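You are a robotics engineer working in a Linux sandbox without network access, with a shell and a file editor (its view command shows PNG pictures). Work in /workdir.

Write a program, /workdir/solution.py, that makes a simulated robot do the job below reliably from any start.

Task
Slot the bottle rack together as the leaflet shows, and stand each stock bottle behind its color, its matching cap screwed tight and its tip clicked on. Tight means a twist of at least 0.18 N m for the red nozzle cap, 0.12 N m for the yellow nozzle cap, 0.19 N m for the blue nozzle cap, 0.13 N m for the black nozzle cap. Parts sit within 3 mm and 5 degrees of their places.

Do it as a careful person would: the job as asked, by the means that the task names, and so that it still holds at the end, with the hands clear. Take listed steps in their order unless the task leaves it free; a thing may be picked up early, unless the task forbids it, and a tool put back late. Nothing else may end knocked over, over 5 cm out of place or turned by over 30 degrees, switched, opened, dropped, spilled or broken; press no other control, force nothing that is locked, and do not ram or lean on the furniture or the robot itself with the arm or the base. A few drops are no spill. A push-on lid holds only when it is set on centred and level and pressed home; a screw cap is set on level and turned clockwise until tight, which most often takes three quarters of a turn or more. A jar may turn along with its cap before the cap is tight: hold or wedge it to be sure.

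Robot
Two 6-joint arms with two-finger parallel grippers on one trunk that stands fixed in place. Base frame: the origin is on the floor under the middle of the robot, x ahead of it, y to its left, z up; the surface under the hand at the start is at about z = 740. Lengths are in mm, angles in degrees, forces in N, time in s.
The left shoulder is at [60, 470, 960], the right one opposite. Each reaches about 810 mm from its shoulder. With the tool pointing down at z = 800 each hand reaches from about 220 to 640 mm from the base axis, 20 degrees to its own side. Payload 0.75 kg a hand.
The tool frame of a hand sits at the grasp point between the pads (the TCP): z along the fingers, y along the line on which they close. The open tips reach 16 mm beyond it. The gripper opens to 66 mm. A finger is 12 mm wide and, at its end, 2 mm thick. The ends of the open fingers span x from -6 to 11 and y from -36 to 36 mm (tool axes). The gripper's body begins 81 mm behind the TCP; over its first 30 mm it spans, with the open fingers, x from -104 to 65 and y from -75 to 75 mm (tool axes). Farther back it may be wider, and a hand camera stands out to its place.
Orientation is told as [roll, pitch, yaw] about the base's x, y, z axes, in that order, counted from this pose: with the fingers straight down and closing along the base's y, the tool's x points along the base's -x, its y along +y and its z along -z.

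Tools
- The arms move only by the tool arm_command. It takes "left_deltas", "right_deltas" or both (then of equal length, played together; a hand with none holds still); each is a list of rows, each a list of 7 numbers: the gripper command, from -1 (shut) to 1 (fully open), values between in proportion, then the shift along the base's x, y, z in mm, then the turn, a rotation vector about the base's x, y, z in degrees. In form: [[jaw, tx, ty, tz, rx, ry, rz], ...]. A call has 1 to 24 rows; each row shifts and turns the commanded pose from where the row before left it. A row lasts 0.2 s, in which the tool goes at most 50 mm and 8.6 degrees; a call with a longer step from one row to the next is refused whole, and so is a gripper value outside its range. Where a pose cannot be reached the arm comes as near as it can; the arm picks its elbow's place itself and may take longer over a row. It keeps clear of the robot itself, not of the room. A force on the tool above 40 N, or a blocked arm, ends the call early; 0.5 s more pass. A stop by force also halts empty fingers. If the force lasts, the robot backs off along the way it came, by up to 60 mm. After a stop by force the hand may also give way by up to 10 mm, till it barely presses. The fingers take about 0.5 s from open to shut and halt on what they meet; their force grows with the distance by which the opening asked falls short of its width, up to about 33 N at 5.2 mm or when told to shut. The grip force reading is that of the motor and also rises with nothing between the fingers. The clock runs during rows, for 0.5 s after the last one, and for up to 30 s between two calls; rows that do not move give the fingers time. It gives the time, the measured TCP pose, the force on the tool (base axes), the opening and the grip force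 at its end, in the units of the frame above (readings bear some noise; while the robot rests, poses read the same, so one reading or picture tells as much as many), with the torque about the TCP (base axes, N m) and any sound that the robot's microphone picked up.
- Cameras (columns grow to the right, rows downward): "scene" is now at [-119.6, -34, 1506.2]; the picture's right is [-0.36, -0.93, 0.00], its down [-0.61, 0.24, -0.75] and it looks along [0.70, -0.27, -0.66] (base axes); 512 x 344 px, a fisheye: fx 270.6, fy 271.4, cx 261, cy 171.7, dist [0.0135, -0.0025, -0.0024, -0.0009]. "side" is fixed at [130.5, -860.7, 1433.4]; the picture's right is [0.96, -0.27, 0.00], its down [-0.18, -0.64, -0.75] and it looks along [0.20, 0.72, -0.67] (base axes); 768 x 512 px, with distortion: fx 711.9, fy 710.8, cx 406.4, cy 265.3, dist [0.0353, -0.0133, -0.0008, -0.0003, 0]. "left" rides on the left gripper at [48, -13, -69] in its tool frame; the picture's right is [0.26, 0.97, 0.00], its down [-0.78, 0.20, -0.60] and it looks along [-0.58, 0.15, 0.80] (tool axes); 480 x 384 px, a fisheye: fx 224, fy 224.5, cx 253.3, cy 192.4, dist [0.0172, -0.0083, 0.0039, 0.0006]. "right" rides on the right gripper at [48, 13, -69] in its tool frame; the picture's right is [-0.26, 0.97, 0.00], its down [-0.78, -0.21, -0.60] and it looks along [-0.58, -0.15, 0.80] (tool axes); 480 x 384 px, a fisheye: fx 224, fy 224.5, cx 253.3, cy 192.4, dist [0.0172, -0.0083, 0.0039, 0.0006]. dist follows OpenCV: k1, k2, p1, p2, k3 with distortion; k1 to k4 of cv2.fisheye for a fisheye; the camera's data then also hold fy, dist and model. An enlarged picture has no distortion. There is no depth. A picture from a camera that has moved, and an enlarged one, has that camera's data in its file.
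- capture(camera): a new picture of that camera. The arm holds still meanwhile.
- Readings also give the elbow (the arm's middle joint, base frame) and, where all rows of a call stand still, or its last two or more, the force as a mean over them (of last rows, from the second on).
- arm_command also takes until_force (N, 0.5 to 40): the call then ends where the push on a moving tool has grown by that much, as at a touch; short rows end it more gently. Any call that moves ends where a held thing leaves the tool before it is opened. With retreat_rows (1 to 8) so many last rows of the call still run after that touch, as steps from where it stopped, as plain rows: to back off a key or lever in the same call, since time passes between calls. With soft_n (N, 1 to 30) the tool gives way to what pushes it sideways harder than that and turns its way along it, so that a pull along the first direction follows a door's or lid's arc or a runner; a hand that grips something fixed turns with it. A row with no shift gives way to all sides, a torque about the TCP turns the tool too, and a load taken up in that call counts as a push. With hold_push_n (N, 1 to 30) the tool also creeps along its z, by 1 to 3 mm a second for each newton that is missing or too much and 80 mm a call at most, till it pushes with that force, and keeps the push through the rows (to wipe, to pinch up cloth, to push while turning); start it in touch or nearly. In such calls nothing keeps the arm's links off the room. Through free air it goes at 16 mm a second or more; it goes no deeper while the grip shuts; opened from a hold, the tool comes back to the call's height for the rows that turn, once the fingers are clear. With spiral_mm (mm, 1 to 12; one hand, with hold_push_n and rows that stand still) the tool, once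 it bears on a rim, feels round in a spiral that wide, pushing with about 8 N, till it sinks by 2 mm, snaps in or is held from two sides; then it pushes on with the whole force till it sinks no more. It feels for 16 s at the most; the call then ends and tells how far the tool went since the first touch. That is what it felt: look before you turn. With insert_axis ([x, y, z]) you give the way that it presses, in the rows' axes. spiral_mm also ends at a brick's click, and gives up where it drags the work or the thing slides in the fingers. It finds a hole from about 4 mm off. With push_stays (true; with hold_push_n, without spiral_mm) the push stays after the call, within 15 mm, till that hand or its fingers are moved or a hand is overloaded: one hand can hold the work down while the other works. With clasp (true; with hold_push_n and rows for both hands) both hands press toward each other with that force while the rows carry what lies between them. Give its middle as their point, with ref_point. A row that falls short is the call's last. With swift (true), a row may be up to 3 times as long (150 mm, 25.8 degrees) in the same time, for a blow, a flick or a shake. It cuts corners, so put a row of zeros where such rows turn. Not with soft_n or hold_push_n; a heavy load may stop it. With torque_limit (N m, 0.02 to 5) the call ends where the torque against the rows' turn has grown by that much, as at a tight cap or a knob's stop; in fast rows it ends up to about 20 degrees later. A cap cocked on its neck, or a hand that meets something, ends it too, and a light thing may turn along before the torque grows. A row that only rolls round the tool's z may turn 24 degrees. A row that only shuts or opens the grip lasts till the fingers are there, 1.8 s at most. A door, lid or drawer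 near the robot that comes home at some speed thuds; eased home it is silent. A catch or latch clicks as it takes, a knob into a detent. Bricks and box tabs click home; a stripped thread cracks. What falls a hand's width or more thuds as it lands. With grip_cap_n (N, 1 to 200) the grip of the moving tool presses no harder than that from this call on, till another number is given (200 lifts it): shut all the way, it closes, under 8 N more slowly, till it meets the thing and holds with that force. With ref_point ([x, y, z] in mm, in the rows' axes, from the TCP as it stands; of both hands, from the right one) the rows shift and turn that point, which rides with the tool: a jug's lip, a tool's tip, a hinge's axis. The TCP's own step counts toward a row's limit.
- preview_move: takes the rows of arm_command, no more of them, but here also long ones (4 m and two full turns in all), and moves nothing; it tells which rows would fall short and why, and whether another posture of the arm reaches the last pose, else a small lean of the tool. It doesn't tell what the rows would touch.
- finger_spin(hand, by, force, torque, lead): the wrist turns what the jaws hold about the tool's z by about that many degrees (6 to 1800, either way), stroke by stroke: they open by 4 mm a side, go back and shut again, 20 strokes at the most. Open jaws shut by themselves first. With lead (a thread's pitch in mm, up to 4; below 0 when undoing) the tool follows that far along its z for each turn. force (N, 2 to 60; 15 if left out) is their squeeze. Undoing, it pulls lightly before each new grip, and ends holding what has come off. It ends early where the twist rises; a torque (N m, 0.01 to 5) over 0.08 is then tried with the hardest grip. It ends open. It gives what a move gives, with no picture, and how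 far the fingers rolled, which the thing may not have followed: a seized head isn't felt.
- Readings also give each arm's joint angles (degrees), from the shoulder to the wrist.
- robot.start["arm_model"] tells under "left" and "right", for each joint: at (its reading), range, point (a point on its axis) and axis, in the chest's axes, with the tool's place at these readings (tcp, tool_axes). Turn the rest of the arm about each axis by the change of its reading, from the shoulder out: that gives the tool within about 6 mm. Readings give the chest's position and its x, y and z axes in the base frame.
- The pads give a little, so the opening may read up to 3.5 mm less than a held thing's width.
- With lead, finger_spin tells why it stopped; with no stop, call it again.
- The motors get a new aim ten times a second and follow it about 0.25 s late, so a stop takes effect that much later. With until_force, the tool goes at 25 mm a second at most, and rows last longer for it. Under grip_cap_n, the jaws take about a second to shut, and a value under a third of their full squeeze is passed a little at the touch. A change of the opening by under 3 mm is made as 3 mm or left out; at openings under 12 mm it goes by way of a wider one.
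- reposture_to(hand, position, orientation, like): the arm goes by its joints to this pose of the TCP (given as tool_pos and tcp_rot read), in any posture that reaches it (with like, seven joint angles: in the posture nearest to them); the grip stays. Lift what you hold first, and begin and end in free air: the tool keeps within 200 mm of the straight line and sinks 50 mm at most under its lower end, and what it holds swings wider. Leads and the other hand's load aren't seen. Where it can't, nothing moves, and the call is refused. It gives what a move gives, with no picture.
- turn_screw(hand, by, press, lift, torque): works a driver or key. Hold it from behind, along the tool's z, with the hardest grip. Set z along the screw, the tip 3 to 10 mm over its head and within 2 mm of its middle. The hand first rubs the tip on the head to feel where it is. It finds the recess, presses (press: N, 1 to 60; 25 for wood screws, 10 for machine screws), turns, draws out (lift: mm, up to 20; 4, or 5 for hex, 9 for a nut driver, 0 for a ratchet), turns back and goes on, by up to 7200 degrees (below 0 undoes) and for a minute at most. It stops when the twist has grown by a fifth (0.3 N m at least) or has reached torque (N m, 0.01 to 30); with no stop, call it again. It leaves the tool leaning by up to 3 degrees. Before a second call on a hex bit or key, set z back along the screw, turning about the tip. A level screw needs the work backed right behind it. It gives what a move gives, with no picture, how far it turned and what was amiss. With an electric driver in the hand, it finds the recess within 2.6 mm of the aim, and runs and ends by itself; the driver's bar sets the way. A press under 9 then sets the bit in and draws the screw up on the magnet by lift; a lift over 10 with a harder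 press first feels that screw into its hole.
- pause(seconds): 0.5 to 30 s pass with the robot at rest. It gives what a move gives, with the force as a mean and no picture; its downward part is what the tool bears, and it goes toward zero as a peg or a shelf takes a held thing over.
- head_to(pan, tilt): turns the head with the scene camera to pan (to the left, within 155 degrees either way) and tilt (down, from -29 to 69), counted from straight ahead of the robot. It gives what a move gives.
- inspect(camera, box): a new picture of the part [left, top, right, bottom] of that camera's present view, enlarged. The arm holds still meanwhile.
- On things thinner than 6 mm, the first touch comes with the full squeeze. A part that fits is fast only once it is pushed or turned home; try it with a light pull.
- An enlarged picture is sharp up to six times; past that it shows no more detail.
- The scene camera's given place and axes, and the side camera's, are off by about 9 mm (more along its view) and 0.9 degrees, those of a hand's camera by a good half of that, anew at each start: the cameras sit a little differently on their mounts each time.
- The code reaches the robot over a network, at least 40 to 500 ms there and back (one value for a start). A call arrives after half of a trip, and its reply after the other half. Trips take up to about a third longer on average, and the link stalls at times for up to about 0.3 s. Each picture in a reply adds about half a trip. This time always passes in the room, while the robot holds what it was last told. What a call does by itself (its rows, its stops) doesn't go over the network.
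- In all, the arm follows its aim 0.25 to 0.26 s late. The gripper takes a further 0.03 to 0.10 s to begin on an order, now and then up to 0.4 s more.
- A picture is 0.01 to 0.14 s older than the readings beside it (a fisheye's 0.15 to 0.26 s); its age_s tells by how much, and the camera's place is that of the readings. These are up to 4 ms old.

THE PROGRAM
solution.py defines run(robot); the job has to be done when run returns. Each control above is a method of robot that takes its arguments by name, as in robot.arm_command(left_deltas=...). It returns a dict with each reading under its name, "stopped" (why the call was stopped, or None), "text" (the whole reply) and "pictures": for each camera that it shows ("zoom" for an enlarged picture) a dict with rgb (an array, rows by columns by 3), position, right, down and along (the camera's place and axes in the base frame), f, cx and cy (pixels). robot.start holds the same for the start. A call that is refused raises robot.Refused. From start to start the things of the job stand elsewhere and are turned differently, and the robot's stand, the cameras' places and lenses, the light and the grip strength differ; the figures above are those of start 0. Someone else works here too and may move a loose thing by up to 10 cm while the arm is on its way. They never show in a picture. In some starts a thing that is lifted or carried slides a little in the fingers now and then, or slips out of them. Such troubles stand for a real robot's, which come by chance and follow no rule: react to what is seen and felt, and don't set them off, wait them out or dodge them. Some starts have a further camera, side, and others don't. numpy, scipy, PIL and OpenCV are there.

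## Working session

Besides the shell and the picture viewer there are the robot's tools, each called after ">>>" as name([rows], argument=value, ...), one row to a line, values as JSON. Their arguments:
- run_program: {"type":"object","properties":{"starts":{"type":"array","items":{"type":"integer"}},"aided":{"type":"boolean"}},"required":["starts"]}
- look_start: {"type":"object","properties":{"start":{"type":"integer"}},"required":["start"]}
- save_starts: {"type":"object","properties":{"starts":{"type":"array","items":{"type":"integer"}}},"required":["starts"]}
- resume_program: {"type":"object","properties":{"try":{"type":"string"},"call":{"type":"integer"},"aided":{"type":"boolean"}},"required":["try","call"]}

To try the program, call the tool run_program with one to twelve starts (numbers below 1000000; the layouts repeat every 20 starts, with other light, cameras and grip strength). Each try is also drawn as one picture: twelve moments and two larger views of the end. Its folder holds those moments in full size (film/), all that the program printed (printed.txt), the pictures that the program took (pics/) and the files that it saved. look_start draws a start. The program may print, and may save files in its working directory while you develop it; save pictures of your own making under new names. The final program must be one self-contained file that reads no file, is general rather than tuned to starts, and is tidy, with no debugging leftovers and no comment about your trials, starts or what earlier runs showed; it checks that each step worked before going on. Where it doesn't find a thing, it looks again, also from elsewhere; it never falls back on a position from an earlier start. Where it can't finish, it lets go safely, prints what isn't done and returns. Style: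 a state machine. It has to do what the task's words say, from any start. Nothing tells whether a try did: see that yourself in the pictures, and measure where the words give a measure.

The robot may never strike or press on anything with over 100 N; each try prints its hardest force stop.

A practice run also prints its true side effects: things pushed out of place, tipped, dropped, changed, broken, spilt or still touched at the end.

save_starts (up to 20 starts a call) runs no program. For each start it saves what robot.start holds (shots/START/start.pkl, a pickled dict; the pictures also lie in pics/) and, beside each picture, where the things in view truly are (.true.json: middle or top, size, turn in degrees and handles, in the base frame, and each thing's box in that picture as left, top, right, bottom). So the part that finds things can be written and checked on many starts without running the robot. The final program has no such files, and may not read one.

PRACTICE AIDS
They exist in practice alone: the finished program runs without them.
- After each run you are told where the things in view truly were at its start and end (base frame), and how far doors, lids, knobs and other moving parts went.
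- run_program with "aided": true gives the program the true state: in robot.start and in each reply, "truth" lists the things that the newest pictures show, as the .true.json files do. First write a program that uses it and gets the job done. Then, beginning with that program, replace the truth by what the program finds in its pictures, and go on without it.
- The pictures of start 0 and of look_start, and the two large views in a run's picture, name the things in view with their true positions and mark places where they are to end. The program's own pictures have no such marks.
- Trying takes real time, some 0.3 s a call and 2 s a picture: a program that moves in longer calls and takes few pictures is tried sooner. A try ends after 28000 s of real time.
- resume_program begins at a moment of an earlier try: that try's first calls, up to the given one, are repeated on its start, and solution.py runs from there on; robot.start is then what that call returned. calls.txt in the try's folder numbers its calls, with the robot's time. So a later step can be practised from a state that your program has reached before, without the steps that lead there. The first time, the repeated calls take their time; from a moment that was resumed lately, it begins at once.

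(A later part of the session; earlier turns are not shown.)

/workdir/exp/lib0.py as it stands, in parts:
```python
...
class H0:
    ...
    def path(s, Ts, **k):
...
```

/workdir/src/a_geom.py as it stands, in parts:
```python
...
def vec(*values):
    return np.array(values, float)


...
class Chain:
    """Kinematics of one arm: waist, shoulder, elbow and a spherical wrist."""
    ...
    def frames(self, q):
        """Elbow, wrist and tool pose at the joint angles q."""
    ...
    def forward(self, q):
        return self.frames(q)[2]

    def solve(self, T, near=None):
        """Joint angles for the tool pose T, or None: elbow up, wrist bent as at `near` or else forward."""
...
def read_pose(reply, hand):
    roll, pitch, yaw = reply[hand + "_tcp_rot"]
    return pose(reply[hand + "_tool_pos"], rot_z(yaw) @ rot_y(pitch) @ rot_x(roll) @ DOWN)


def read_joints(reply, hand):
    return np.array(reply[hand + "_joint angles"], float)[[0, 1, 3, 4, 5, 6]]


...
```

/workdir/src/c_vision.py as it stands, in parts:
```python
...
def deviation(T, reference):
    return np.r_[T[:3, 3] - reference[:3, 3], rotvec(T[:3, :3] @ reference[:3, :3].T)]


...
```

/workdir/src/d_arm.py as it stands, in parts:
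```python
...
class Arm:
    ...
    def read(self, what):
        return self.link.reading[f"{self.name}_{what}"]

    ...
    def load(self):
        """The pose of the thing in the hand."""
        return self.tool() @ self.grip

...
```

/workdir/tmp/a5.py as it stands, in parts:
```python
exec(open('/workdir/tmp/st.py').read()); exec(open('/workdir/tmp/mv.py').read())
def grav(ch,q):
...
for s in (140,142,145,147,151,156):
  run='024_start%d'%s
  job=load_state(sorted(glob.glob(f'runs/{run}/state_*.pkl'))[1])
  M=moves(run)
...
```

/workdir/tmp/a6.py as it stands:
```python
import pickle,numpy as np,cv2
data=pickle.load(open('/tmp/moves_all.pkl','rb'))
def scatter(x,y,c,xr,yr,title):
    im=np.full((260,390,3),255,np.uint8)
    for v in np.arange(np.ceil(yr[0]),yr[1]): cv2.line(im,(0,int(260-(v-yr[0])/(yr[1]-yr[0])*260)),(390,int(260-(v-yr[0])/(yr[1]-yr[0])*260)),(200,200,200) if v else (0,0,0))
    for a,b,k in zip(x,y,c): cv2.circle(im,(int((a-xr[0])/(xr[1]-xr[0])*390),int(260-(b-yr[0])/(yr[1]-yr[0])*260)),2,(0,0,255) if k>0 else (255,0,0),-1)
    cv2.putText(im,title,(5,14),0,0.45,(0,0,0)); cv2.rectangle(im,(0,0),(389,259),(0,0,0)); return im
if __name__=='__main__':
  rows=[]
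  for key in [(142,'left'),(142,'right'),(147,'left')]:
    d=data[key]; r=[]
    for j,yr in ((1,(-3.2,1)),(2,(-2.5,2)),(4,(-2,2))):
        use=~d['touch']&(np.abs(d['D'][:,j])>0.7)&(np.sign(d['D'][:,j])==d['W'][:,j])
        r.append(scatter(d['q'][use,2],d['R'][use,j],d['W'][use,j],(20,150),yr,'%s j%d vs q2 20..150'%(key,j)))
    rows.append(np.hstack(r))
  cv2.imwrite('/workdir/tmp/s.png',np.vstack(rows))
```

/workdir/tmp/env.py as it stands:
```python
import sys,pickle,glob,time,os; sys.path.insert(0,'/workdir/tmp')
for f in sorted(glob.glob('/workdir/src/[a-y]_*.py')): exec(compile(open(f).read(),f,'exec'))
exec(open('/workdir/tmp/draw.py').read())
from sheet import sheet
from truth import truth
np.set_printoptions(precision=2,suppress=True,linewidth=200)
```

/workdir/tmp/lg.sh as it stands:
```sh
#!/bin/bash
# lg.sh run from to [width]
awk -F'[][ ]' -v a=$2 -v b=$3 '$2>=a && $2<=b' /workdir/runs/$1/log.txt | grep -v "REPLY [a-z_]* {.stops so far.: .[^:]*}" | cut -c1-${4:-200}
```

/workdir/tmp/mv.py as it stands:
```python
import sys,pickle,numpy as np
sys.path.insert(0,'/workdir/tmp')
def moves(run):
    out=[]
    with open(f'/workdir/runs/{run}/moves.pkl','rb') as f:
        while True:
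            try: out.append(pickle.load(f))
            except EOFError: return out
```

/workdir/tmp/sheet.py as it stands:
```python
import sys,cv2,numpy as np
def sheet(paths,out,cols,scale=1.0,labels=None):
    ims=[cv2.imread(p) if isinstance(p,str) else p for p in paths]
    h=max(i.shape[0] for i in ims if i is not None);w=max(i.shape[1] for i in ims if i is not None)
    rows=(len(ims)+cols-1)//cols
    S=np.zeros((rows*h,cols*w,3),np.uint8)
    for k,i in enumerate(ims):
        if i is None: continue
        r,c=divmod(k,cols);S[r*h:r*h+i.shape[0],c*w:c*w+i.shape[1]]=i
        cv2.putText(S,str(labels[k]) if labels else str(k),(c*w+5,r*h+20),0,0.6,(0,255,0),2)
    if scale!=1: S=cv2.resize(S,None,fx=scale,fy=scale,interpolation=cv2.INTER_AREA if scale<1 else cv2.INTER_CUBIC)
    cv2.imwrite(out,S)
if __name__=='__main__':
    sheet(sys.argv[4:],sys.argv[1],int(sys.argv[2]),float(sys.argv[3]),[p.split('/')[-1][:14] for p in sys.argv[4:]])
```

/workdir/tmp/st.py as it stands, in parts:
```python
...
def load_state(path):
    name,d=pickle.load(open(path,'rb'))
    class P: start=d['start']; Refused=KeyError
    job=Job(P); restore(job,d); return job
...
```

View /workdir/tmp/s.png

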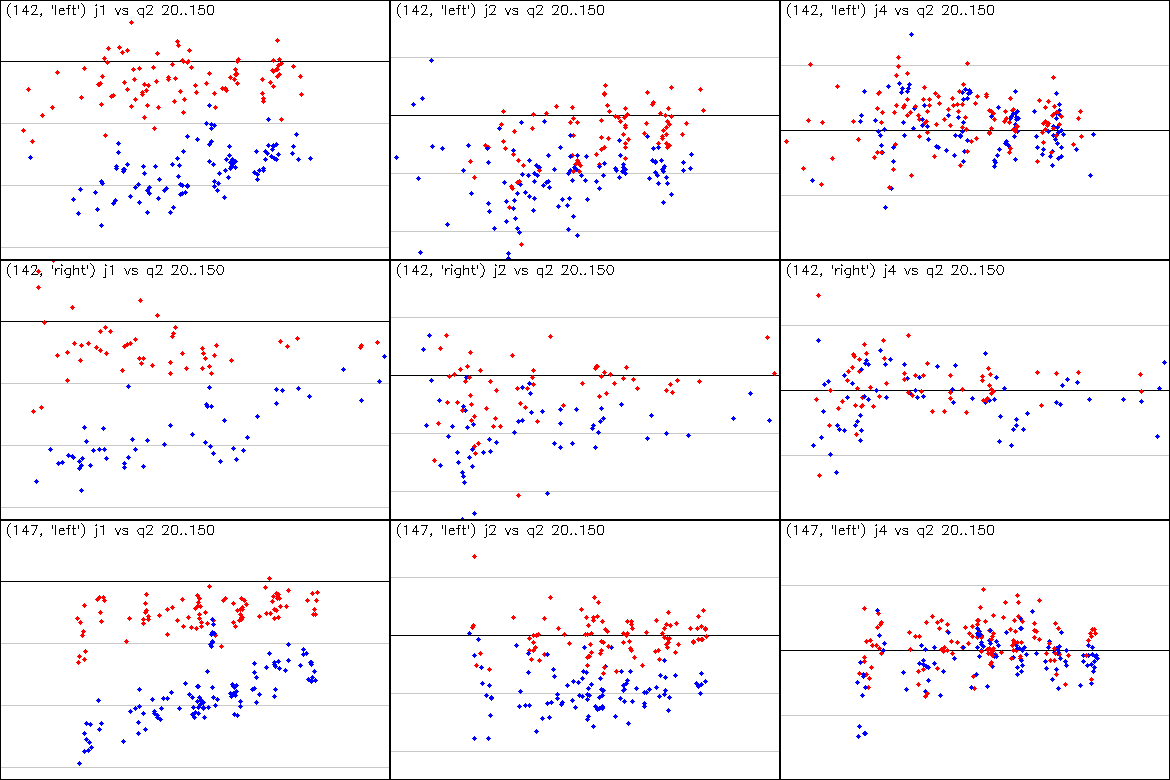

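```bash
cd /workdir; export OMP_NUM_THREADS=1 OPENBLAS_NUM_THREADS=1; ls runs/*/*.pkl | grep -v "state_\|moves" | head -20; cat > tmp/a7.py <<'E'
exec(open('/workdir/tmp/st.py').read())
for s in range(0,8):
    st=pickle.load(open(f'shots/{s}/start.pkl','rb'))
    for n in ('left','right'):
        ch=Chain(st['arm_model'][n],vec(*st['chest position'])); j=read_joints(st,n); T=read_pose(st,n)
        print(s,n,'joints',j,'exact-j',(ch.solve(T,j)-j).round(2),'fk-T',deviation(ch.forward(j),T).round(1), 'len',round(ch.upper,1),round(ch.fore,1),round(ch.hand,1),round(ch.crook,2))
E
python3 tmp/a7.py
```

```text
runs/005_start6/e1.pkl
runs/006_start26/e2.pkl
runs/006_start6/e2.pkl
runs/007_start6/e3.pkl
runs/008_start6/e3.pkl
runs/010_start0/e4.pkl
runs/010_start13/e4.pkl
runs/010_start3/e4.pkl
runs/011_start14/e5.pkl
runs/011_start4/e5.pkl
runs/011_start8/e5.pkl
runs/011_start9/e5.pkl
runs/013_start13/press.pkl
runs/016_start100/pano.pkl
runs/016_start102/pano.pkl
runs/016_start103/pano.pkl
runs/016_start105/pano.pkl
runs/016_start108/pano.pkl
runs/016_start110/pano.pkl
runs/016_start112/pano.pkl
0 left joints [56.9 40.3 44.4  0.1 96.6 56.6] exact-j [-0.04  0.09 -0.06 -0.04  0.04  0.06] fk-T [-0.4 -0.2  0.5 -0.1 -0.  -0.1] len 305.9 300.0 199.8 11.23
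0 right joints [24.5 -8.5 99.4  0.  90.3 24.3] exact-j [-0.02 -0.06 -0.    0.05 -0.06 -0.02] fk-T [-0.1 -0.1 -0.3 -0.1  0.1 -0. ] len 305.8 300.1 199.7 11.22
1 left joints [53.  22.3 71.1  0.  88.  52.7] exact-j [ 0.01 -0.02 -0.03  0.03 -0.07  0.  ] fk-T [-0.   0.4 -0.3  0.1  0.   0. ] len 305.9 300.0 199.8 11.22
1 right joints [38.1 14.6 85.3  0.  81.5 37.9] exact-j [ 0.01 -0.   -0.11 -0.02 -0.01  0.  ] fk-T [-0.4 -0.3 -0.6 -0.1  0.1 -0. ] len 305.9 300.0 199.7 11.24
2 left joints [42.6 16.  83.8  0.  81.4 42.4] exact-j [-0.02  0.07  0.01  0.02 -0.08  0.07] fk-T [-0.3  0.1  0.6  0.  -0.  -0.1] len 305.9 300.0 199.7 11.23
2 right joints [60.6 16.9 66.9  0.1 97.4 60.1] exact-j [-0.01 -0.   -0.08 -0.08  0.05 -0.01] fk-T [-0.3  0.1 -0.4  0.   0.1  0. ] len 305.8 300.0 199.7 11.23
3 left joints [-24.3   4.  103.6  -0.1  73.9 -24.2] exact-j [ 0.01  0.02  0.04  0.07 -0.04  0.02] fk-T [-0.1  0.3  0.3  0.1  0.  -0. ] len 305.9 300.0 199.8 11.22
3 right joints [19.8 11.1 86.1  0.1 83.8 19.6] exact-j [-0.03 -0.01  0.16 -0.01 -0.01  0.06] fk-T [ 0.5  0.4  0.7  0.1 -0.1  0.1] len 305.9 300.0 199.7 11.22
4 left joints [52.6 20.6 72.4  0.1 88.3 52.4] exact-j [ 0.06 -0.01  0.01 -0.07 -0.02  0.06] fk-T [ 0.2  0.2 -0.  -0.   0.1  0. ] len 305.9 299.9 199.8 11.23
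4 right joints [59.9 11.1 74.2  0.1 96.  59.6] exact-j [ 0.03 -0.11  0.16 -0.09 -0.18  0.02] fk-T [-0.1  0.1  0.  -0.1  0.1  0. ] len 305.9 300.0 199.7 11.22
5 left joints [42.2 13.9 80.2  0.  87.1 41.9] exact-j [ 0.04  0.03  0.03  0.01 -0.05  0.13] fk-T [ 0.1  0.3  0.3  0.  -0.  -0.1] len 305.8 300.0 199.7 11.23
5 right joints [52.  17.3 80.6  0.  83.2 51.7] exact-j [-0.01  0.01  0.05 -0.01 -0.03 -0.01] fk-T [ 0.   0.2  0.4  0.  -0.  -0. ] len 305.8 300.0 199.7 11.23
6 left joints [51.4 14.3 73.5  0.1 93.4 51.1] exact-j [-0.01 -0.08  0.19 -0.04 -0.11 -0.01] fk-T [ 0.1 -0.4  0.4 -0.   0.   0. ] len 305.9 299.9 199.7 11.24
6 right joints [51.9 16.4 77.8  0.1 87.  51.6] exact-j [-0.02 -0.    0.07 -0.03 -0.07  0.07] fk-T [-0.2  0.2  0.4  0.   0.   0.1] len 305.8 300.1 199.7 11.22
7 left joints [50.   6.  80.2  0.  95.1 49.7] exact-j [-0.03 -0.03 -0.   -0.04  0.02  0.06] fk-T [-0.2 -0.3 -0.3 -0.   0.  -0.1] len 305.9 300.0 199.7 11.23
7 right joints [42.9 16.3 79.9  0.  85.  42.6] exact-j [ 0.02  0.01  0.01  0.02 -0.02  0.02] fk-T [ 0.2 -0.2  0.1 -0.  -0.  -0. ] len 305.9 300.0 199.7 11.22
```

```bash
cd /workdir; export OMP_NUM_THREADS=1 OPENBLAS_NUM_THREADS=1; cat > tmp/a8.py <<'E'
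import sys; sys.path.insert(0,'tmp')
from a6 import *
rows=[]
for key in [(142,'left'),(147,'left'),(145,'left')]:
    d=data[key]; r=[]
    use=~d['touch']&(np.abs(d['D'][:,4])>0.5)&(np.abs(d['D'][:,2])>0.7)
    e2=d['R'][:,2]-0.45*np.sign(d['D'][:,2]); e4=d['R'][:,4]-0.12*np.sign(d['D'][:,4]); e1=d['R'][:,1]-0.72*np.sign(d['D'][:,1])
    r.append(scatter(e2[use],e4[use],d['W'][use,2],(-2.5,1.5),(-1.5,1.5),'e4 vs e2 (-2.5..1.5)'))
    r.append(scatter(d['call'][use],e4[use],d['W'][use,2],(0,700),(-1.5,1.5),'e4 vs call 0..700'))
    u=use&(np.abs(d['D'][:,1])>0.7)
    r.append(scatter(e1[u],e4[u],d['W'][u,1],(-2.5,0),(-1.5,1.5),'e4 vs e1 (-2.5..0)'))
    rows.append(np.hstack(r))
    x=e4[use]-e4[use].mean(); print(key,'std',x.std().round(2),'auto',[(x[k:]@x[:-k]/(x@x)).round(2) for k in (1,2,3,5,10)],'corr e2',np.corrcoef(e2[use],e4[use])[0,1].round(2),np.polyfit(e2[use],e4[use],1).round(2))
cv2.imwrite('/workdir/tmp/s.png',np.vstack(rows))
E
python3 tmp/a8.py
```

```text
(142, 'left') std 0.41 auto [np.float64(0.34), np.float64(0.19), np.float64(0.21), np.float64(0.17), np.float64(0.09)] corr e2 -0.83 [-0.61 -0.31]
(147, 'left') std 0.3 auto [np.float64(0.39), np.float64(0.19), np.float64(0.23), np.float64(0.17), np.float64(0.22)] corr e2 -0.75 [-0.58 -0.28]
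(145, 'left') std 0.35 auto [np.float64(0.26), np.float64(0.32), np.float64(0.17), np.float64(0.19), np.float64(0.04)] corr e2 -0.86 [-0.54 -0.24]
```

View /workdir/tmp/s.png

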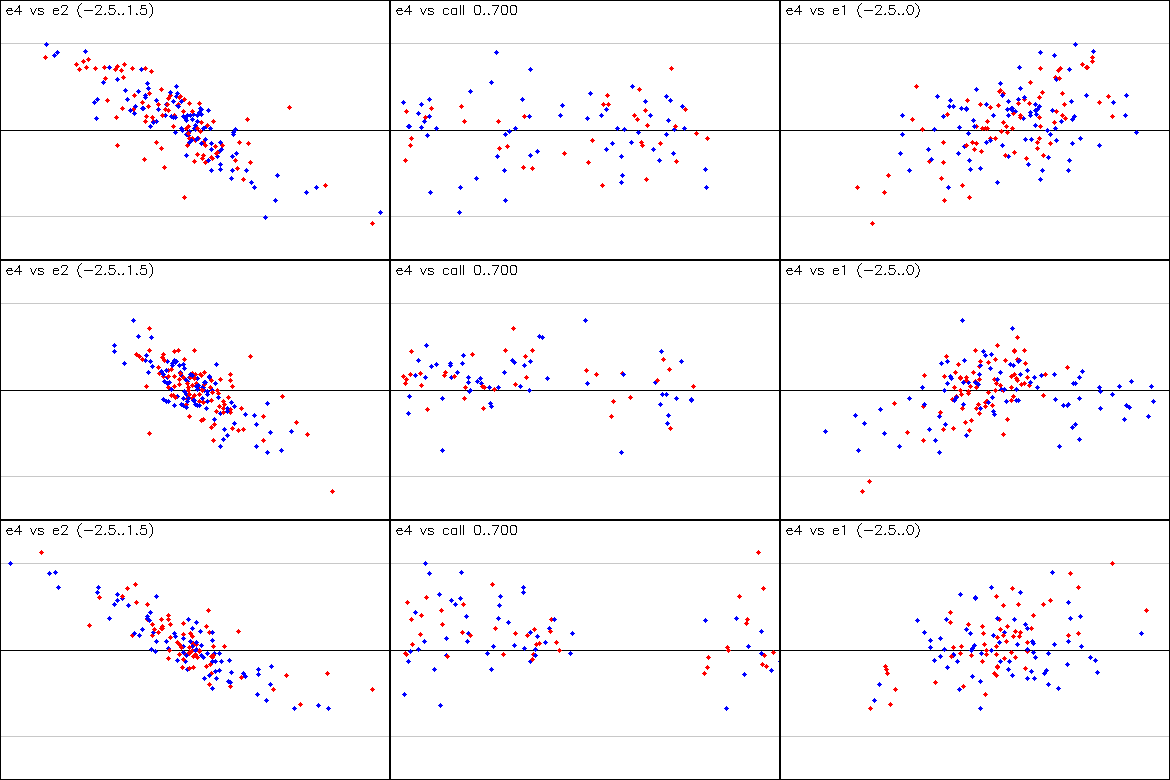

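```bash
cd /workdir; export OMP_NUM_THREADS=1 OPENBLAS_NUM_THREADS=1; cat > tmp/a9.py <<'E'
exec(open('/workdir/tmp/st.py').read()); exec(open('/workdir/tmp/mv.py').read())
from a6 import scatter
rows=[]
for s in (142,147,145):
    run='024_start%d'%s
    job=load_state(sorted(glob.glob(f'runs/{run}/state_*.pkl'))[1]); ch=job.hands.left.chain
    X=[]
    for c,name,held,touch,before,old,aims,goal,q,sag,way in moves(run):
        if name!='left' or touch or abs(q[4]-before[4])<0.3: continue
        T=ch.forward(q)
        if T[2,2]>-0.85 or abs(q[3])>30: continue
        span=lambda q: np.linalg.norm(ch.frames(q)[1]-ch.shoulder)
        e4=aims[-1][4]-q[4]-0.12*np.sign(q[4]-before[4])-0.1
        a=aims[-1]; d=np.array([0,-0.5,1,0,-0.5,0]); k=(span(a+0.01*d)-span(a))/0.01   # mm per deg of j2
        rad=2*e4*k     # true aim minus my aim, radial mm
        A=np.vstack([old,aims]); steps=np.diff([span(x) for x in A]); nz=[k for k in range(len(steps)) if np.abs(A[k+1]-A[k]).max()>1e-6]
        if not nz: continue
        mv=np.linalg.norm((ch.forward(A[nz[-1]+1])-ch.forward(A[nz[-1]]))[:3,3]); tot=np.linalg.norm((ch.forward(A[-1])-ch.forward(A[0]))[:3,3])
        X.append((rad,steps[nz[-1]],q[2],tot,len(aims),c,span(a)-span(q)))
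    X=np.array(X); r=X[:,0]
    print(s,len(X),'std',r.std().round(2),'by total move',[(lo,r[(X[:,3]>=lo)&(X[:,3]<hi)].std().round(2)) for lo,hi in ((0,8),(8,20),(20,60),(60,2000))],'corr laststep',np.corrcoef(r,np.clip(X[:,1],-2,2))[0,1].round(2))
    rows.append(np.hstack([scatter(X[:,1].clip(-5.9,5.9),r,X[:,4]-1.5,(-6,6),(-4,4),'radial vs last radial step'),scatter(X[:,2],r,X[:,4]-1.5,(20,150),(-4,4),'vs q2'),scatter(r[:-1],r[1:],20-X[1:,3],(-4,4),(-4,4),'vs previous (red small move)')]))
cv2.imwrite('/workdir/tmp/s.png',np.vstack(rows))
E
python3 tmp/a9.py
```

```text
142 277 std 2.11 by total move [(0, np.float64(1.65)), (8, np.float64(2.11)), (20, np.float64(2.24)), (60, np.float64(1.89))] corr laststep 0.01
147 302 std 1.88 by total move [(0, np.float64(1.85)), (8, np.float64(1.89)), (20, np.float64(1.92)), (60, np.float64(1.8))] corr laststep -0.05
145 208 std 1.87 by total move [(0, np.float64(1.74)), (8, np.float64(1.73)), (20, np.float64(1.8)), (60, np.float64(2.21))] corr laststep -0.0
```

View /workdir/tmp/s.png

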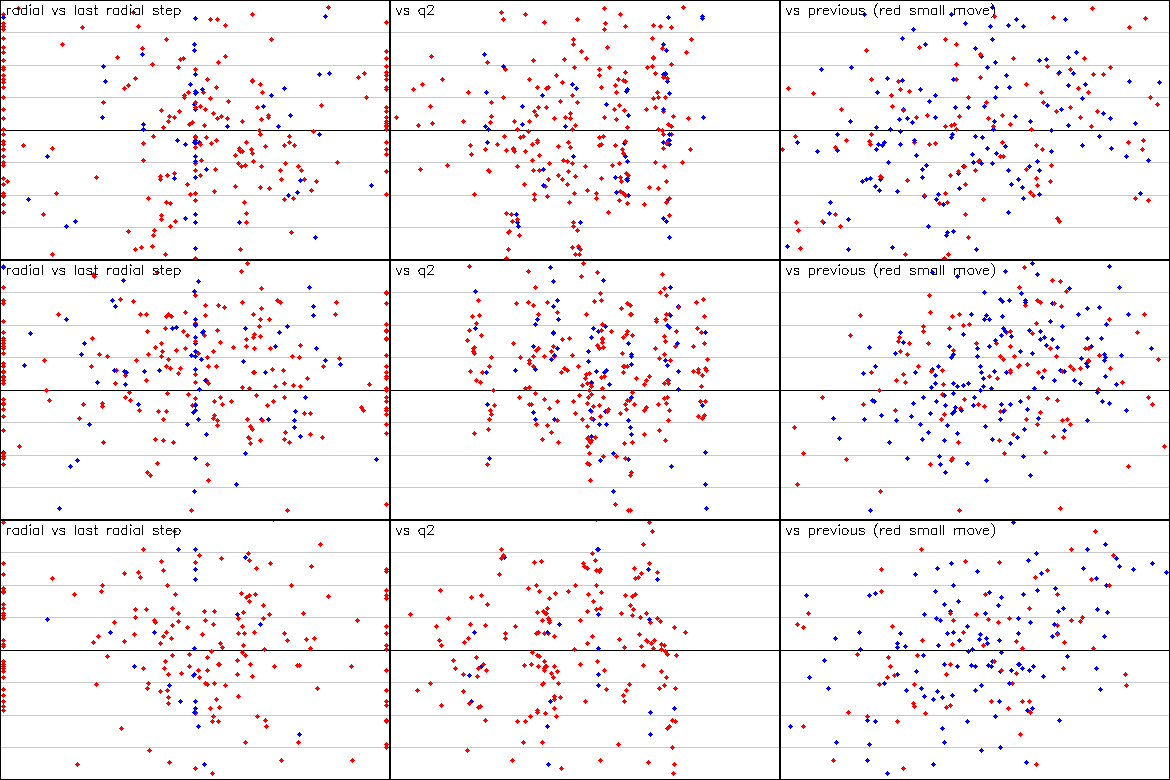

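```bash
cd /workdir; grep -h "\] rack\|\] plan [dr][ia]" runs/024_start{142,156,147}/log.txt | cut -c1-150;  tmp/lg.sh 024_start156 168 200 140 | grep -v BIAS
```

```text
[36 110] rack left [400. 140. 740.] 150.0 5.67551466293387 147.39380270690438 1520.7592179353162
[58 151] plan divider 0 left 10.3 [ 4. 44. 73.  3. 62. 12.] [ 42.  60.  41.   2.  78. 104.] 0
[61 160] plan divider 0 left 13.8 [ 4. 48. 65.  3. 66. 12.] [ 42.  61.  40.   2.  78. -75.] 0
[194 382] plan divider 0 left 6.8 [  4.  24. 111.   3.  44.  12.] [ 43.  46.  69.   2.  63. -72.] 0
[238 453] plan divider 0 left 6.6 [ -4.  23. 113.   3.  43.   4.] [ 45.  36.  88.   2.  55. -70.] 0
[381 690] plan divider 0 left 6.8 [-2. 47. 68.  3. 64.  6.] [ 47.  25. 109.   2.  45. -75.] 0
[450 829] plan divider 0 left 7.0 [ 12.  25. 108.   3.  45.  19.] [ 49.  18. 121.   2.  39. -73.] 0
[485 888] plan rail 0 left 30.1 [-12.  44.  78.  -0.  80.  -4.] [  41.   27.  111.   -8.   17. -160.] 24
[511 932] plan rail 0 left 3.8 [ 26.  41.  82.   2.  56. 164.] [39. 37. 87.  3. 55.  9.] 0
[36 97] rack left [370. 120. 740.] 172.5 4.223998391350488 64.64277965181724 937.5495516359867
[52 122] plan divider 0 left 7.5 [13. 34. 91.  2. 54. 12.] [ 41.  54.  52.   2.  73. -57.] 0
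[92 172] plan divider 0 left 6.5 [ 24.  16. 125.   2.  39.  23.] [ 45.  44.  72.   1.  63. -53.] 0
[152 249] plan divider 0 left 6.2 [ 15.  14. 129.   2.  37.  13.] [ 49.  37.  86.   1.  56. -49.] 0
[321 459] plan divider 0 left 6.0 [  5.  13. 131.   2.  36.   3.] [ 54.  28. 104.   1.  48. -49.] 0
[425 596] plan divider 0 left 6.0 [ 6. 33. 94.  2. 53.  5.] [ 60.  21. 117.   1.  42. -47.] 0
[457 639] plan rail 0 left 3.4 [ -7.  25. 110.   2.  44.  -8.] [  47.   26.  107.    1.   46. -150.] 0
[36 94] rack left [370. 120. 740.] 172.5 4.363654839855375 74.66759319115141 1292.4414978326447
[53 120] plan divider 0 left 7.4 [ 11.  16. 125.  -2.  39.  11.] [ 43.  54.  53.  -2.  73. -55.] 0
[96 172] plan divider 0 left 6.3 [ 4. 37. 87. -2. 56.  4.] [ 46.  45.  72.  -3.  64. -51.] 0
[133 217] plan divider 0 left 6.1 [  1.  15. 126.  -2.  39.   1.] [ 51.  37.  86.  -3.  57. -47.] 0
[165 258] plan divider 0 left 6.2 [ -9.  16. 125.  -2.  39.  -8.] [ 56.  31.  98.  -3.  51. -41.] 0
[206 307] plan divider 0 left 6.0 [-3. 37. 87. -2. 56. -3.] [ 62.  26. 107.  -3.  47. -35.] 0
[242 351] plan rail 0 left 3.5 [-16.  31. 100.  -2.  50. -16.] [  49.   30.  101.   -3.   50. -137.] 0
[488 688] plan rail 0 left 3.3 [  60.   56.   54.   -3.   71. -120.] [41. 35. 91. -3. 54. 21.] 0
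[168 270]   look base 0.94/630 [-0.2 -0.3 -0.1  0.1 -0.2 -0.1] | HELD 0.88/86 [ 0.9 -0.1 -0.9  0.   1.  -0.2] [380, 387]
[169 272]   go 62.0 al-3.0 ac1.5 ro6.0 [-4.2  2.9 63.1  6.  -0.1  0.3] [7.2, -8.7, -1.9]
[170 272]   look base 0.94/636 [ 0.9 -0.2 -0.1 -0.1 -0.3 -0.1] | HELD 0.90/90 [ 0.3 -0.1 -0.5  0.   0.3  0.2] [390]
[171 273]   hover [-3.   2.1 59.2  5.9  0.   0.1]
[172 275]   go 49.5 al-3.0 ac1.5 ro6.0 [-1.   1.5 50.6  6.   0.   0.2] [1.9, -0.6, 3.3]
[173 276]   go 47.1 al-3.0 ac1.5 ro6.0 [-0.9  1.5 47.7  6.   0.1  0.1] [2.0, -2.3, 3.0]
[174 278]   go 46.7 al-3.0 [-2.1 -1.6 47.  -0.1  0.1 -0.4] [-7.5, 8.1, 0.4]
[175 279]   go 36.3 al-2.5 pi-5.0 [-0.1 -0.  41.   0.5 -4.9 -0.6] [4.2, -6.2, 2.4]
[176 279]   look base 0.95/478 [-1.1  0.3 -0.   0.2 -0.2 -0. ] | HELD 0.89/87 [ 1.  -0.2 -0.8  0.   1.1  0.2] [304, 308]
[177 282]   go 30.3 al-2.5 pi-5.0 [-0.9  1.9 39.7  0.7 -5.3 -0.2] [-0.4, 1.2, 15.8]
[178 283]   go 23.8 al-2.5 pi-5.0 [ 0.1  3.1 38.6  1.  -5.7 -0.2] [-3.4, 3.3, 22.2]
[179 286]   go 35.1 al-2.5 pi-5.0 [ 0.4  2.  39.1  0.8 -5.6 -0.1] [0.2, -1.1, -3.1]
[180 287]   go 35.6 al-1.0 pi-5.0 [-0.1  1.2 38.5  0.4 -5.2 -0. ] [-5.5, 5.8, 1.8]
[181 289]   go 35.0 al0.5 pi-5.0 [-0.1  1.2 38.1  0.2 -4.9  0.1] [-5.4, 6.9, 4.3]
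[182 290]   go 34.6 al2.0 pi-5.0 [ 0.1  1.5 37.7  0.1 -4.7  0.1] [-7.8, 10.4, 5.2]
[183 291]   go 34.2 al3.5 pi-5.0 [ 0.2  2.  37.1  0.  -4.5  0.3] [-8.1, 11.9, 6.2]
[184 292]   go 33.6 al5.0 pi-5.0 [ 0.3  2.3 36.7  0.  -4.5  0.4] [-7.0, 9.7, 6.4]
[185 294]   go 36.3 al-3.5 pi-5.0 [-0.9  1.6 37.6  0.3 -5.2 -0.2] [8.8, -8.1, -3.0]
[186 294]   look base 0.93/475 [-0.7  1.1  0.6 -0.7 -0.1 -0.3] | HELD 0.90/90 [ 2.2 -0.1 -1.8 -0.   2.9  0.1] [299]
[187 295]   go 30.3 al-3.5 pi-5.0 [ 1.5  2.5 36.5  0.7 -5.1 -0.3] [6.7, -8.5, 1.0]
[188 297]   go 23.8 al-3.5 pi-5.0 [ 2.5  3.1 35.3  1.1 -5.9 -0.2] [0.5, -2.1, 13.0]
[189 299]   go 31.8 al-3.5 pi-5.0 [ 1.2  2.3 36.3  0.8 -5.7 -0.1] [1.6, -3.5, -4.1]
[190 300]   go 32.8 al-2.0 pi-5.0 [ 0.2  0.6 35.4  0.4 -5.2 -0.1] [-6.5, 5.8, 0.9]
[191 302]   go 31.9 al-0.5 pi-5.0 [ 0.7  0.8 34.6  0.4 -5.   0. ] [-7.2, 7.2, 2.3]
[192 303]   go 31.1 al1.0 pi-5.0 [ 0.7  1.3 33.9  0.2 -4.8  0. ] [-8.4, 9.7, 5.1]
[193 304]   go 30.4 al2.5 pi-5.0 [ 0.8  1.6 33.2  0.1 -4.7  0.2] [-6.8, 10.5, 5.0]
[194 305]   go 29.7 al4.0 pi-5.0 [ 0.8  1.8 32.7  0.1 -4.7  0.2] [-7.1, 10.2, 4.4]
[195 307]   go 36.3 al-2.5 pi-5.0 [-1.2 -1.1 35.8  0.  -4.8 -0.6] [7.2, -8.8, -3.8]
[196 307]   look base 0.95/475 [-2.1  3.9  0.5 -0.2 -0.1 -1.5] | HELD 0.88/92 [ 2.8 -0.1 -2.5  0.   4.5  0.5] [304, 307]
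[197 309]   go 30.3 al-2.5 pi-5.0 [ 2.2  1.7 35.5  0.5 -5.5 -0.1] [7.0, -7.8, 0.5]
[198 310]   go 23.8 al-2.5 pi-5.0 [ 2.3  2.3 34.6  0.9 -5.8 -0.5] [-0.7, -0.9, 13.0]
[199 313]   go 31.1 al-2.5 pi-5.0 [ 1.7  1.7 35.4  0.7 -5.5  0.2] [1.8, -2.2, -3.3]
[200 314]   go 31.9 al-1.0 pi-5.0 [ 1.5  0.8 34.1  0.3 -5.2  0.1] [-6.3, 6.0, 2.6]
```

```bash
cd /workdir; tmp/lg.sh 024_start147 250 312 130 | grep -v BIAS | awk '{ $2=""; print}'; echo ...; tmp/lg.sh 024_start147 352 385 130 | grep -v BIAS| awk '{ $2=""; print}'
```

```text
[250  shut rail 5.0 33.1
[252  STATE FIT slot in the rail
[255  look base 0.87/334 [ 0.7 -0.1 0.7 0.2 -0.3 0.1] | HELD 0.88/121 [ 1.7 0.1 -7. -1.4 3. -0.5] SLID [204, 216]
[256  go 59.0 al3.0 ac1.5 ro6.0 [ 1.8 2. 58.3 5.9 0.4 -0.1] [1.8, -1.6, 3.4]
[257  look base 0.83/307 [-0.5 -0.1 -0.2 0.1 -0.3 -0.1] | HELD 0.88/118 [ 0.5 0.1 -1.3 -0.3 1.1 -0.2] [190, 192]
[259  hover [ 2.5 1.2 56.6 6.1 0.1 0.1]
[260  go 46.5 al3.0 ac1.5 ro6.0 [ 2. 1.9 54.4 6.3 0.2 0.1] [-1.1, 3.7, 16.8]
[261  go 50.9 al3.0 ac1.5 ro6.0 [ 2. 2.5 55.5 6.2 0.2 -0. ] [-3.8, 4.1, -1.9]
[262  go 52.0 al3.0 ac0.0 ro6.0 [ 3.1 1. 53.9 6. 0.1 -0. ] [5.0, -6.2, -1.5]
[263  go 50.4 al3.0 ac-1.5 ro6.0 [ 3. 0.8 53.7 6.1 0.2 -0. ] [5.7, -7.4, -1.1]
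[264  go 50.2 al3.0 ac-3.0 ro6.0 [ 3.7 -0.1 52.4 6.5 -0.1 0.1] [5.6, -6.1, -2.2]
[265  go 48.9 al3.0 ac-4.5 ro6.0 [ 4.2 -0.7 51.2 6.5 -0.1 0.1] [4.5, -7.7, -2.5]
[266  go 47.7 al3.0 ac-6.0 ro6.0 [ 3.8 -0.7 50.9 6.6 0.1 0.1] [4.4, -5.8, -1.0]
[267  go 47.4 al3.0 ac-7.5 ro6.0 [ 4.8 -1.4 49.4 6.6 0.1 -0.1] [4.7, -9.3, -1.6]
[268  go 45.9 al3.0 ac-9.0 ro6.0 [ 5.9 -2.4 48.8 6.6 0.1 -0.3] [6.5, -9.5, -2.0]
[269  go 59.0 al3.0 ac1.5 ro6.0 [ 4.8 0.8 58.1 6. -0.2 0. ] [0.0, 1.0, -4.9]
[270  look base 0.83/318 [-0.4 2.2 0.1 0.1 -0.4 -0.8] | HELD 0.84/117 [ 1.9 0.1 -2. -0.1 2.5 0.2] [189, 191]
[271  go 59.0 al3.0 ac1.5 ro6.0 [ 5.6 2.7 57.6 6. -0.2 -0.1] [-6.1, 5.2, 0.4]
[272  look base 0.84/321 [ 0.1 0.3 -0.3 0.4 -0.4 0. ] | HELD 0.89/114 [ 4.3 1.3 -4.7 -1.9 5.8 0. ] SLID [191, 199]
[273  go 59.0 al3.0 ac1.5 ro6.0 [ 2.2 2.3 60.8 6.1 0.3 -0.3] [-7.0, 5.8, 1.6]
[274  look base 0.84/334 [ 0.2 0. -0.2 0.4 -0.4 -0. ] | HELD 0.81/109 [ 0.2 0.5 -0.9 -0.4 0.6 0. ] [190, 189]
[280  hover [ 1.9 1.4 56.9 6.2 -0. 0.1]
[281  go 46.5 al3.0 ac1.5 ro6.0 [ 3.1 1.8 45. 6. -0.1 0.1] [1.8, -0.2, 2.5]
[282  go 44.0 al3.0 [ 4.6 1.1 42.9 0. -0.4 0.3] [-7.4, 7.8, 1.2]
[283  go 31.0 al2.5 pi5.0 [ 1.6 1.8 34.7 0.4 5.3 -0. ] [4.7, -5.5, 1.8]
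[284  look base 0.78/290 [-0.3 0.1 -0.2 0.2 -0.5 -0.3] | HELD 0.86/111 [-0.5 0.5 1.2 -0.5 -1.6 -0. ] [163, 152]
[285  go 25.0 al2.5 pi5.0 [ 0.4 2.1 31.4 0.3 5.6 0.2] [3.8, -4.0, 6.1]
[286  go 18.5 al2.5 pi5.0 [-1.1 1.6 23.3 0.4 5.7 0.2] [0.2, 1.3, 13.3]
[287  go 18.5 al-2.0 pi5.0 [-1.4 0.9 22.6 0.1 5.3 -0.1] [-8.9, 7.5, 8.6]
[288  go 18.5 al-5.0 pi5.0 [-2.4 0.8 21.1 -0.1 5. -0.2] [-11.0, 9.7, 9.5]
[289  go 18.5 al-8.0 pi5.0 [-3. 0.8 20.9 -0.3 4.7 -0.3] [-12.4, 11.0, 10.1]
[290  go 13.0 al-3.0 pi3.0 [-2.9 1.1 22.5 -0. 3.3 -0. ] [-12.1, 11.4, 18.2]
[291  go 13.0 al-3.0 pi1.0 [-2.2 1.4 25.1 0.1 1.2 0.1] [-14.2, 14.7, 22.5]
[292  go 16.5 al-2.0 [-1.6 1.2 26.7 0.1 -0.1 0.2] [-13.1, 12.7, 20.0]
[293  go 23.2 al-2.0 [-1.9 1.6 26.9 0.2 -0.1 -0.2] [-3.8, 2.4, -0.7]
[294  go 23.4 al-0.0 [-2.3 1.6 27.1 0.5 0.4 0. ] [3.6, -4.4, 1.2]
[295  go 23.6 al3.0 [-1.3 1.4 27.3 0.7 0.6 0.1] [7.3, -7.6, -0.4]
[296  go 23.8 al6.0 [-0.9 0.9 27.7 0.8 0.8 0.4] [8.1, -6.8, -1.5]
[297  go 24.2 al-0.0 [-2. 0.8 27.2 0.2 0.4 0.2] [-7.0, 6.2, 6.0]
[298  go 23.7 al-3.0 [-2.1 0.7 26.9 -0. 0.1 0.1] [-9.8, 8.8, 9.6]
[299  go 23.4 al-6.0 [-2.1 1. 26.8 -0.2 -0.2 -0.1] [-13.0, 10.5, 9.6]
[300  go 31.0 al3.5 pi5.0 [ 2.3 0.4 30.1 0.1 5.3 0.1] [7.7, -8.1, -4.0]
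[301  look base 0.80/284 [ 0.7 1.3 0.2 0.2 -0.6 -0.5] | HELD 0.84/110 [-0.2 0.5 0.3 -0.6 -0.6 0.1] [161, 146]
[302  go 25.0 al3.5 pi5.0 [ 1.3 1.4 26.8 0.3 5.4 0.2] [-5.6, 4.6, 5.9]
[303  go 18.5 al3.5 pi5.0 [ 0.2 1.3 22.6 0.4 5.3 0.3] [0.0, 1.0, 10.9]
[304  go 18.5 al-2.0 pi5.0 [-0.4 0.9 22.5 0.1 4.9 -0.2] [-10.4, 8.5, 9.6]
[305  go 18.5 al-5.0 pi5.0 [-1.6 0.3 21.6 -0.2 4.6 -0.3] [-12.0, 10.7, 9.6]
[306  go 18.5 al-8.0 pi5.0 [-3.3 0.8 20.8 -0.2 4.5 -0.6] [-11.5, 8.8, 8.6]
[307  go 13.0 al-3.0 pi3.0 [-3.6 1.3 21.5 0.1 3.4 -0.3] [-12.5, 10.3, 17.6]
[308  go 13.0 al-3.0 pi1.0 [-2.8 1.6 24.2 0.5 1.6 -0.2] [-12.9, 11.4, 21.2]
[309  go 16.5 al-2.0 [-2.3 1.9 26.5 0.2 0.5 -0. ] [-10.8, 10.0, 18.6]
[310  go 23.0 al-2.0 [-2.2 2.2 26.8 0.3 0.4 -0.2] [-4.1, 2.1, -1.5]
[311  go 23.3 al-0.0 [-2.2 2. 26.7 0.4 0.5 -0.1] [5.1, -5.6, 1.1]
[312  go 23.2 al3.0 [-1.7 1.9 26.8 0.6 0.8 0.1] [7.1, -6.9, -0.6]
...
[352  STATE FIT slot in the rail
[354  look base 0.83/354 [ 3.9 2.5 -0. 0.2 -0.5 -0.7] | HELD 0.86/104 [-0.7 0.8 -4.2 -0.7 1.5 0.6] SLID [191, 200]
[355  go 59.0 al3.0 ac-1.5 ro-6.0 [ 2.8 -1.4 58.7 -5.9 -0.2 0.1] [-6.4, 7.4, -0.5]
[356  look base 0.80/281 [-0.7 -0.2 -0.1 0.1 -0.2 -0. ] | HELD 0.85/104 [ 0. 0.3 -0.9 -0.5 0.3 -0.2] [158, 157]
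[356  hover [ 2.4 -1.1 59.6 -5.6 0.4 0.4]
[357  go 46.5 al3.0 ac-1.5 ro-6.0 [-0.8 0.9 56.1 -5.4 0.8 -0.1] [-6.4, 6.7, 11.1]
[358  go 52.6 al3.0 ac-1.5 ro-6.0 [ 0.1 0.8 56.4 -5.5 0.6 -0.1] [-0.8, -0.2, -3.0]
[359  go 52.9 al3.0 ac-0.0 ro-6.0 [ 1.1 2.7 54. -6. 0.1 0. ] [-4.5, 6.8, 1.3]
[360  go 50.5 al3.0 ac1.5 ro-6.0 [ 0.8 3.6 52.7 -5.9 0. 0.1] [-5.7, 7.9, 2.1]
[361  go 49.2 al3.0 ac3.0 ro-6.0 [ 0.5 3.7 51.6 -6. 0. 0.1] [-5.2, 7.7, 3.6]
[362  go 48.1 al3.0 ac4.5 ro-6.0 [ 0.7 3.7 51. -6. 0. 0.2] [-5.6, 9.0, 3.7]
[363  go 47.5 al3.0 ac6.0 ro-6.0 [ 0.5 3.7 50.7 -6.1 -0.1 0.3] [-7.0, 9.8, 5.3]
[364  go 47.2 al3.0 ac7.5 ro-6.0 [ 0.4 3.7 50.5 -6.2 -0.1 0.4] [-5.4, 10.5, 5.0]
[365  go 47.0 al3.0 ac9.0 ro-6.0 [ 0.3 3.7 50.4 -6.3 -0.1 0.5] [-5.5, 11.4, 6.0]
[366  go 59.0 al3.0 ac-1.5 ro-6.0 [ 4. 0.4 57.3 -6. -0.2 -0.1] [4.0, -5.8, -4.8]
[367  look base 0.61/289 [-3.8 3.5 0.3 0.2 0.2 -0.4] | HELD 0.83/103 [ 0.1 0.1 -1.2 -0.3 0.6 -0.3] [86, 104, 76]
[368  go 59.0 al3.0 ac-1.5 ro-6.0 [ 2.9 0.7 59.6 -5.9 0.2 -0.1] [6.3, -10.0, -3.9]
[369  look base 0.54/294 [-1.9 2.8 -0.3 0.2 -0. -0.7] | HELD 0.87/104 [ 0. 0.2 -1.1 -0.3 0.4 -0.3] [91, 92, 58]
[370  go 59.0 al3.0 ac-1.5 ro-6.0 [ 1.7 0.7 60.3 -5.6 0.3 -0. ] [6.6, -9.9, -3.0]
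[371  look base 0.60/297 [ 4.9 0.7 0.2 0. -0.3 -0.6] | HELD 0.83/105 [ 0. 0.1 -0.6 -0.1 0.2 -0.2] [87, 105, 82]
[374  hover [ 3.5 -1. 57. -6.3 0.1 -0. ]
[375  go 46.5 al3.0 ac-1.5 ro-6.0 [ 1.2 -0.4 55.8 -5.7 0.4 -0.2] [-1.5, -2.0, 13.7]
[376  go 52.3 al3.0 ac-1.5 ro-6.0 [ 1.7 0.3 56.4 -5.5 0.2 -0.1] [-1.7, -1.1, -4.0]
[377  go 52.9 al3.0 ac-0.0 ro-6.0 [ 1. -0.1 56. -5.9 -0.1 0.1] [-6.2, 6.4, 3.1]
[378  go 52.5 al3.0 ac1.5 ro-6.0 [ 0.7 -0.2 55.3 -6. -0.2 0.1] [-7.2, 6.7, 4.0]
[379  go 51.8 al3.0 ac3.0 ro-6.0 [ 0.3 -0.1 55.3 -6.1 -0.1 0.2] [-5.7, 7.4, 5.5]
[380  go 51.8 al3.0 ac4.5 ro-6.0 [ 0.2 0.2 55. -6.2 -0.2 0.3] [-5.6, 7.3, 4.5]
[381  go 51.5 al3.0 ac6.0 ro-6.0 [ 0.2 0.9 54.5 -6.3 -0.2 0.5] [-6.0, 7.0, 1.2]
[382  go 51.0 al3.0 ac7.5 ro-6.0 [ 1.6 1.9 51.1 -6.4 -0.5 0.4] [-5.9, 6.7, 0.3]
[383  go 47.6 al3.0 ac9.0 ro-6.0 [ 0.4 2. 50.1 -6.5 -0.3 0.4] [-4.8, 9.5, 5.2]
[384  go 59.0 al3.0 ac-1.5 ro-6.0 [ 2.4 -3.3 58.3 -5.8 -0.3 0.3] [6.5, -9.0, -3.5]
[385  look base 0.75/291 [-0.2 3.7 0.2 0.1 -0.2 -1.2] | HELD 0.81/105 [ 0.1 0.1 -0.8 0. 0.4 -0.1] [146, 130]
```

```bash
cd /workdir; python3 tmp/sheet.py tmp/s.png 2 0.65 runs/024_start147/o0255.jpg runs/024_start147/o0284.jpg runs/024_start147/o0301.jpg runs/024_start147/o0369.jpg
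```

```text
(no output)
```

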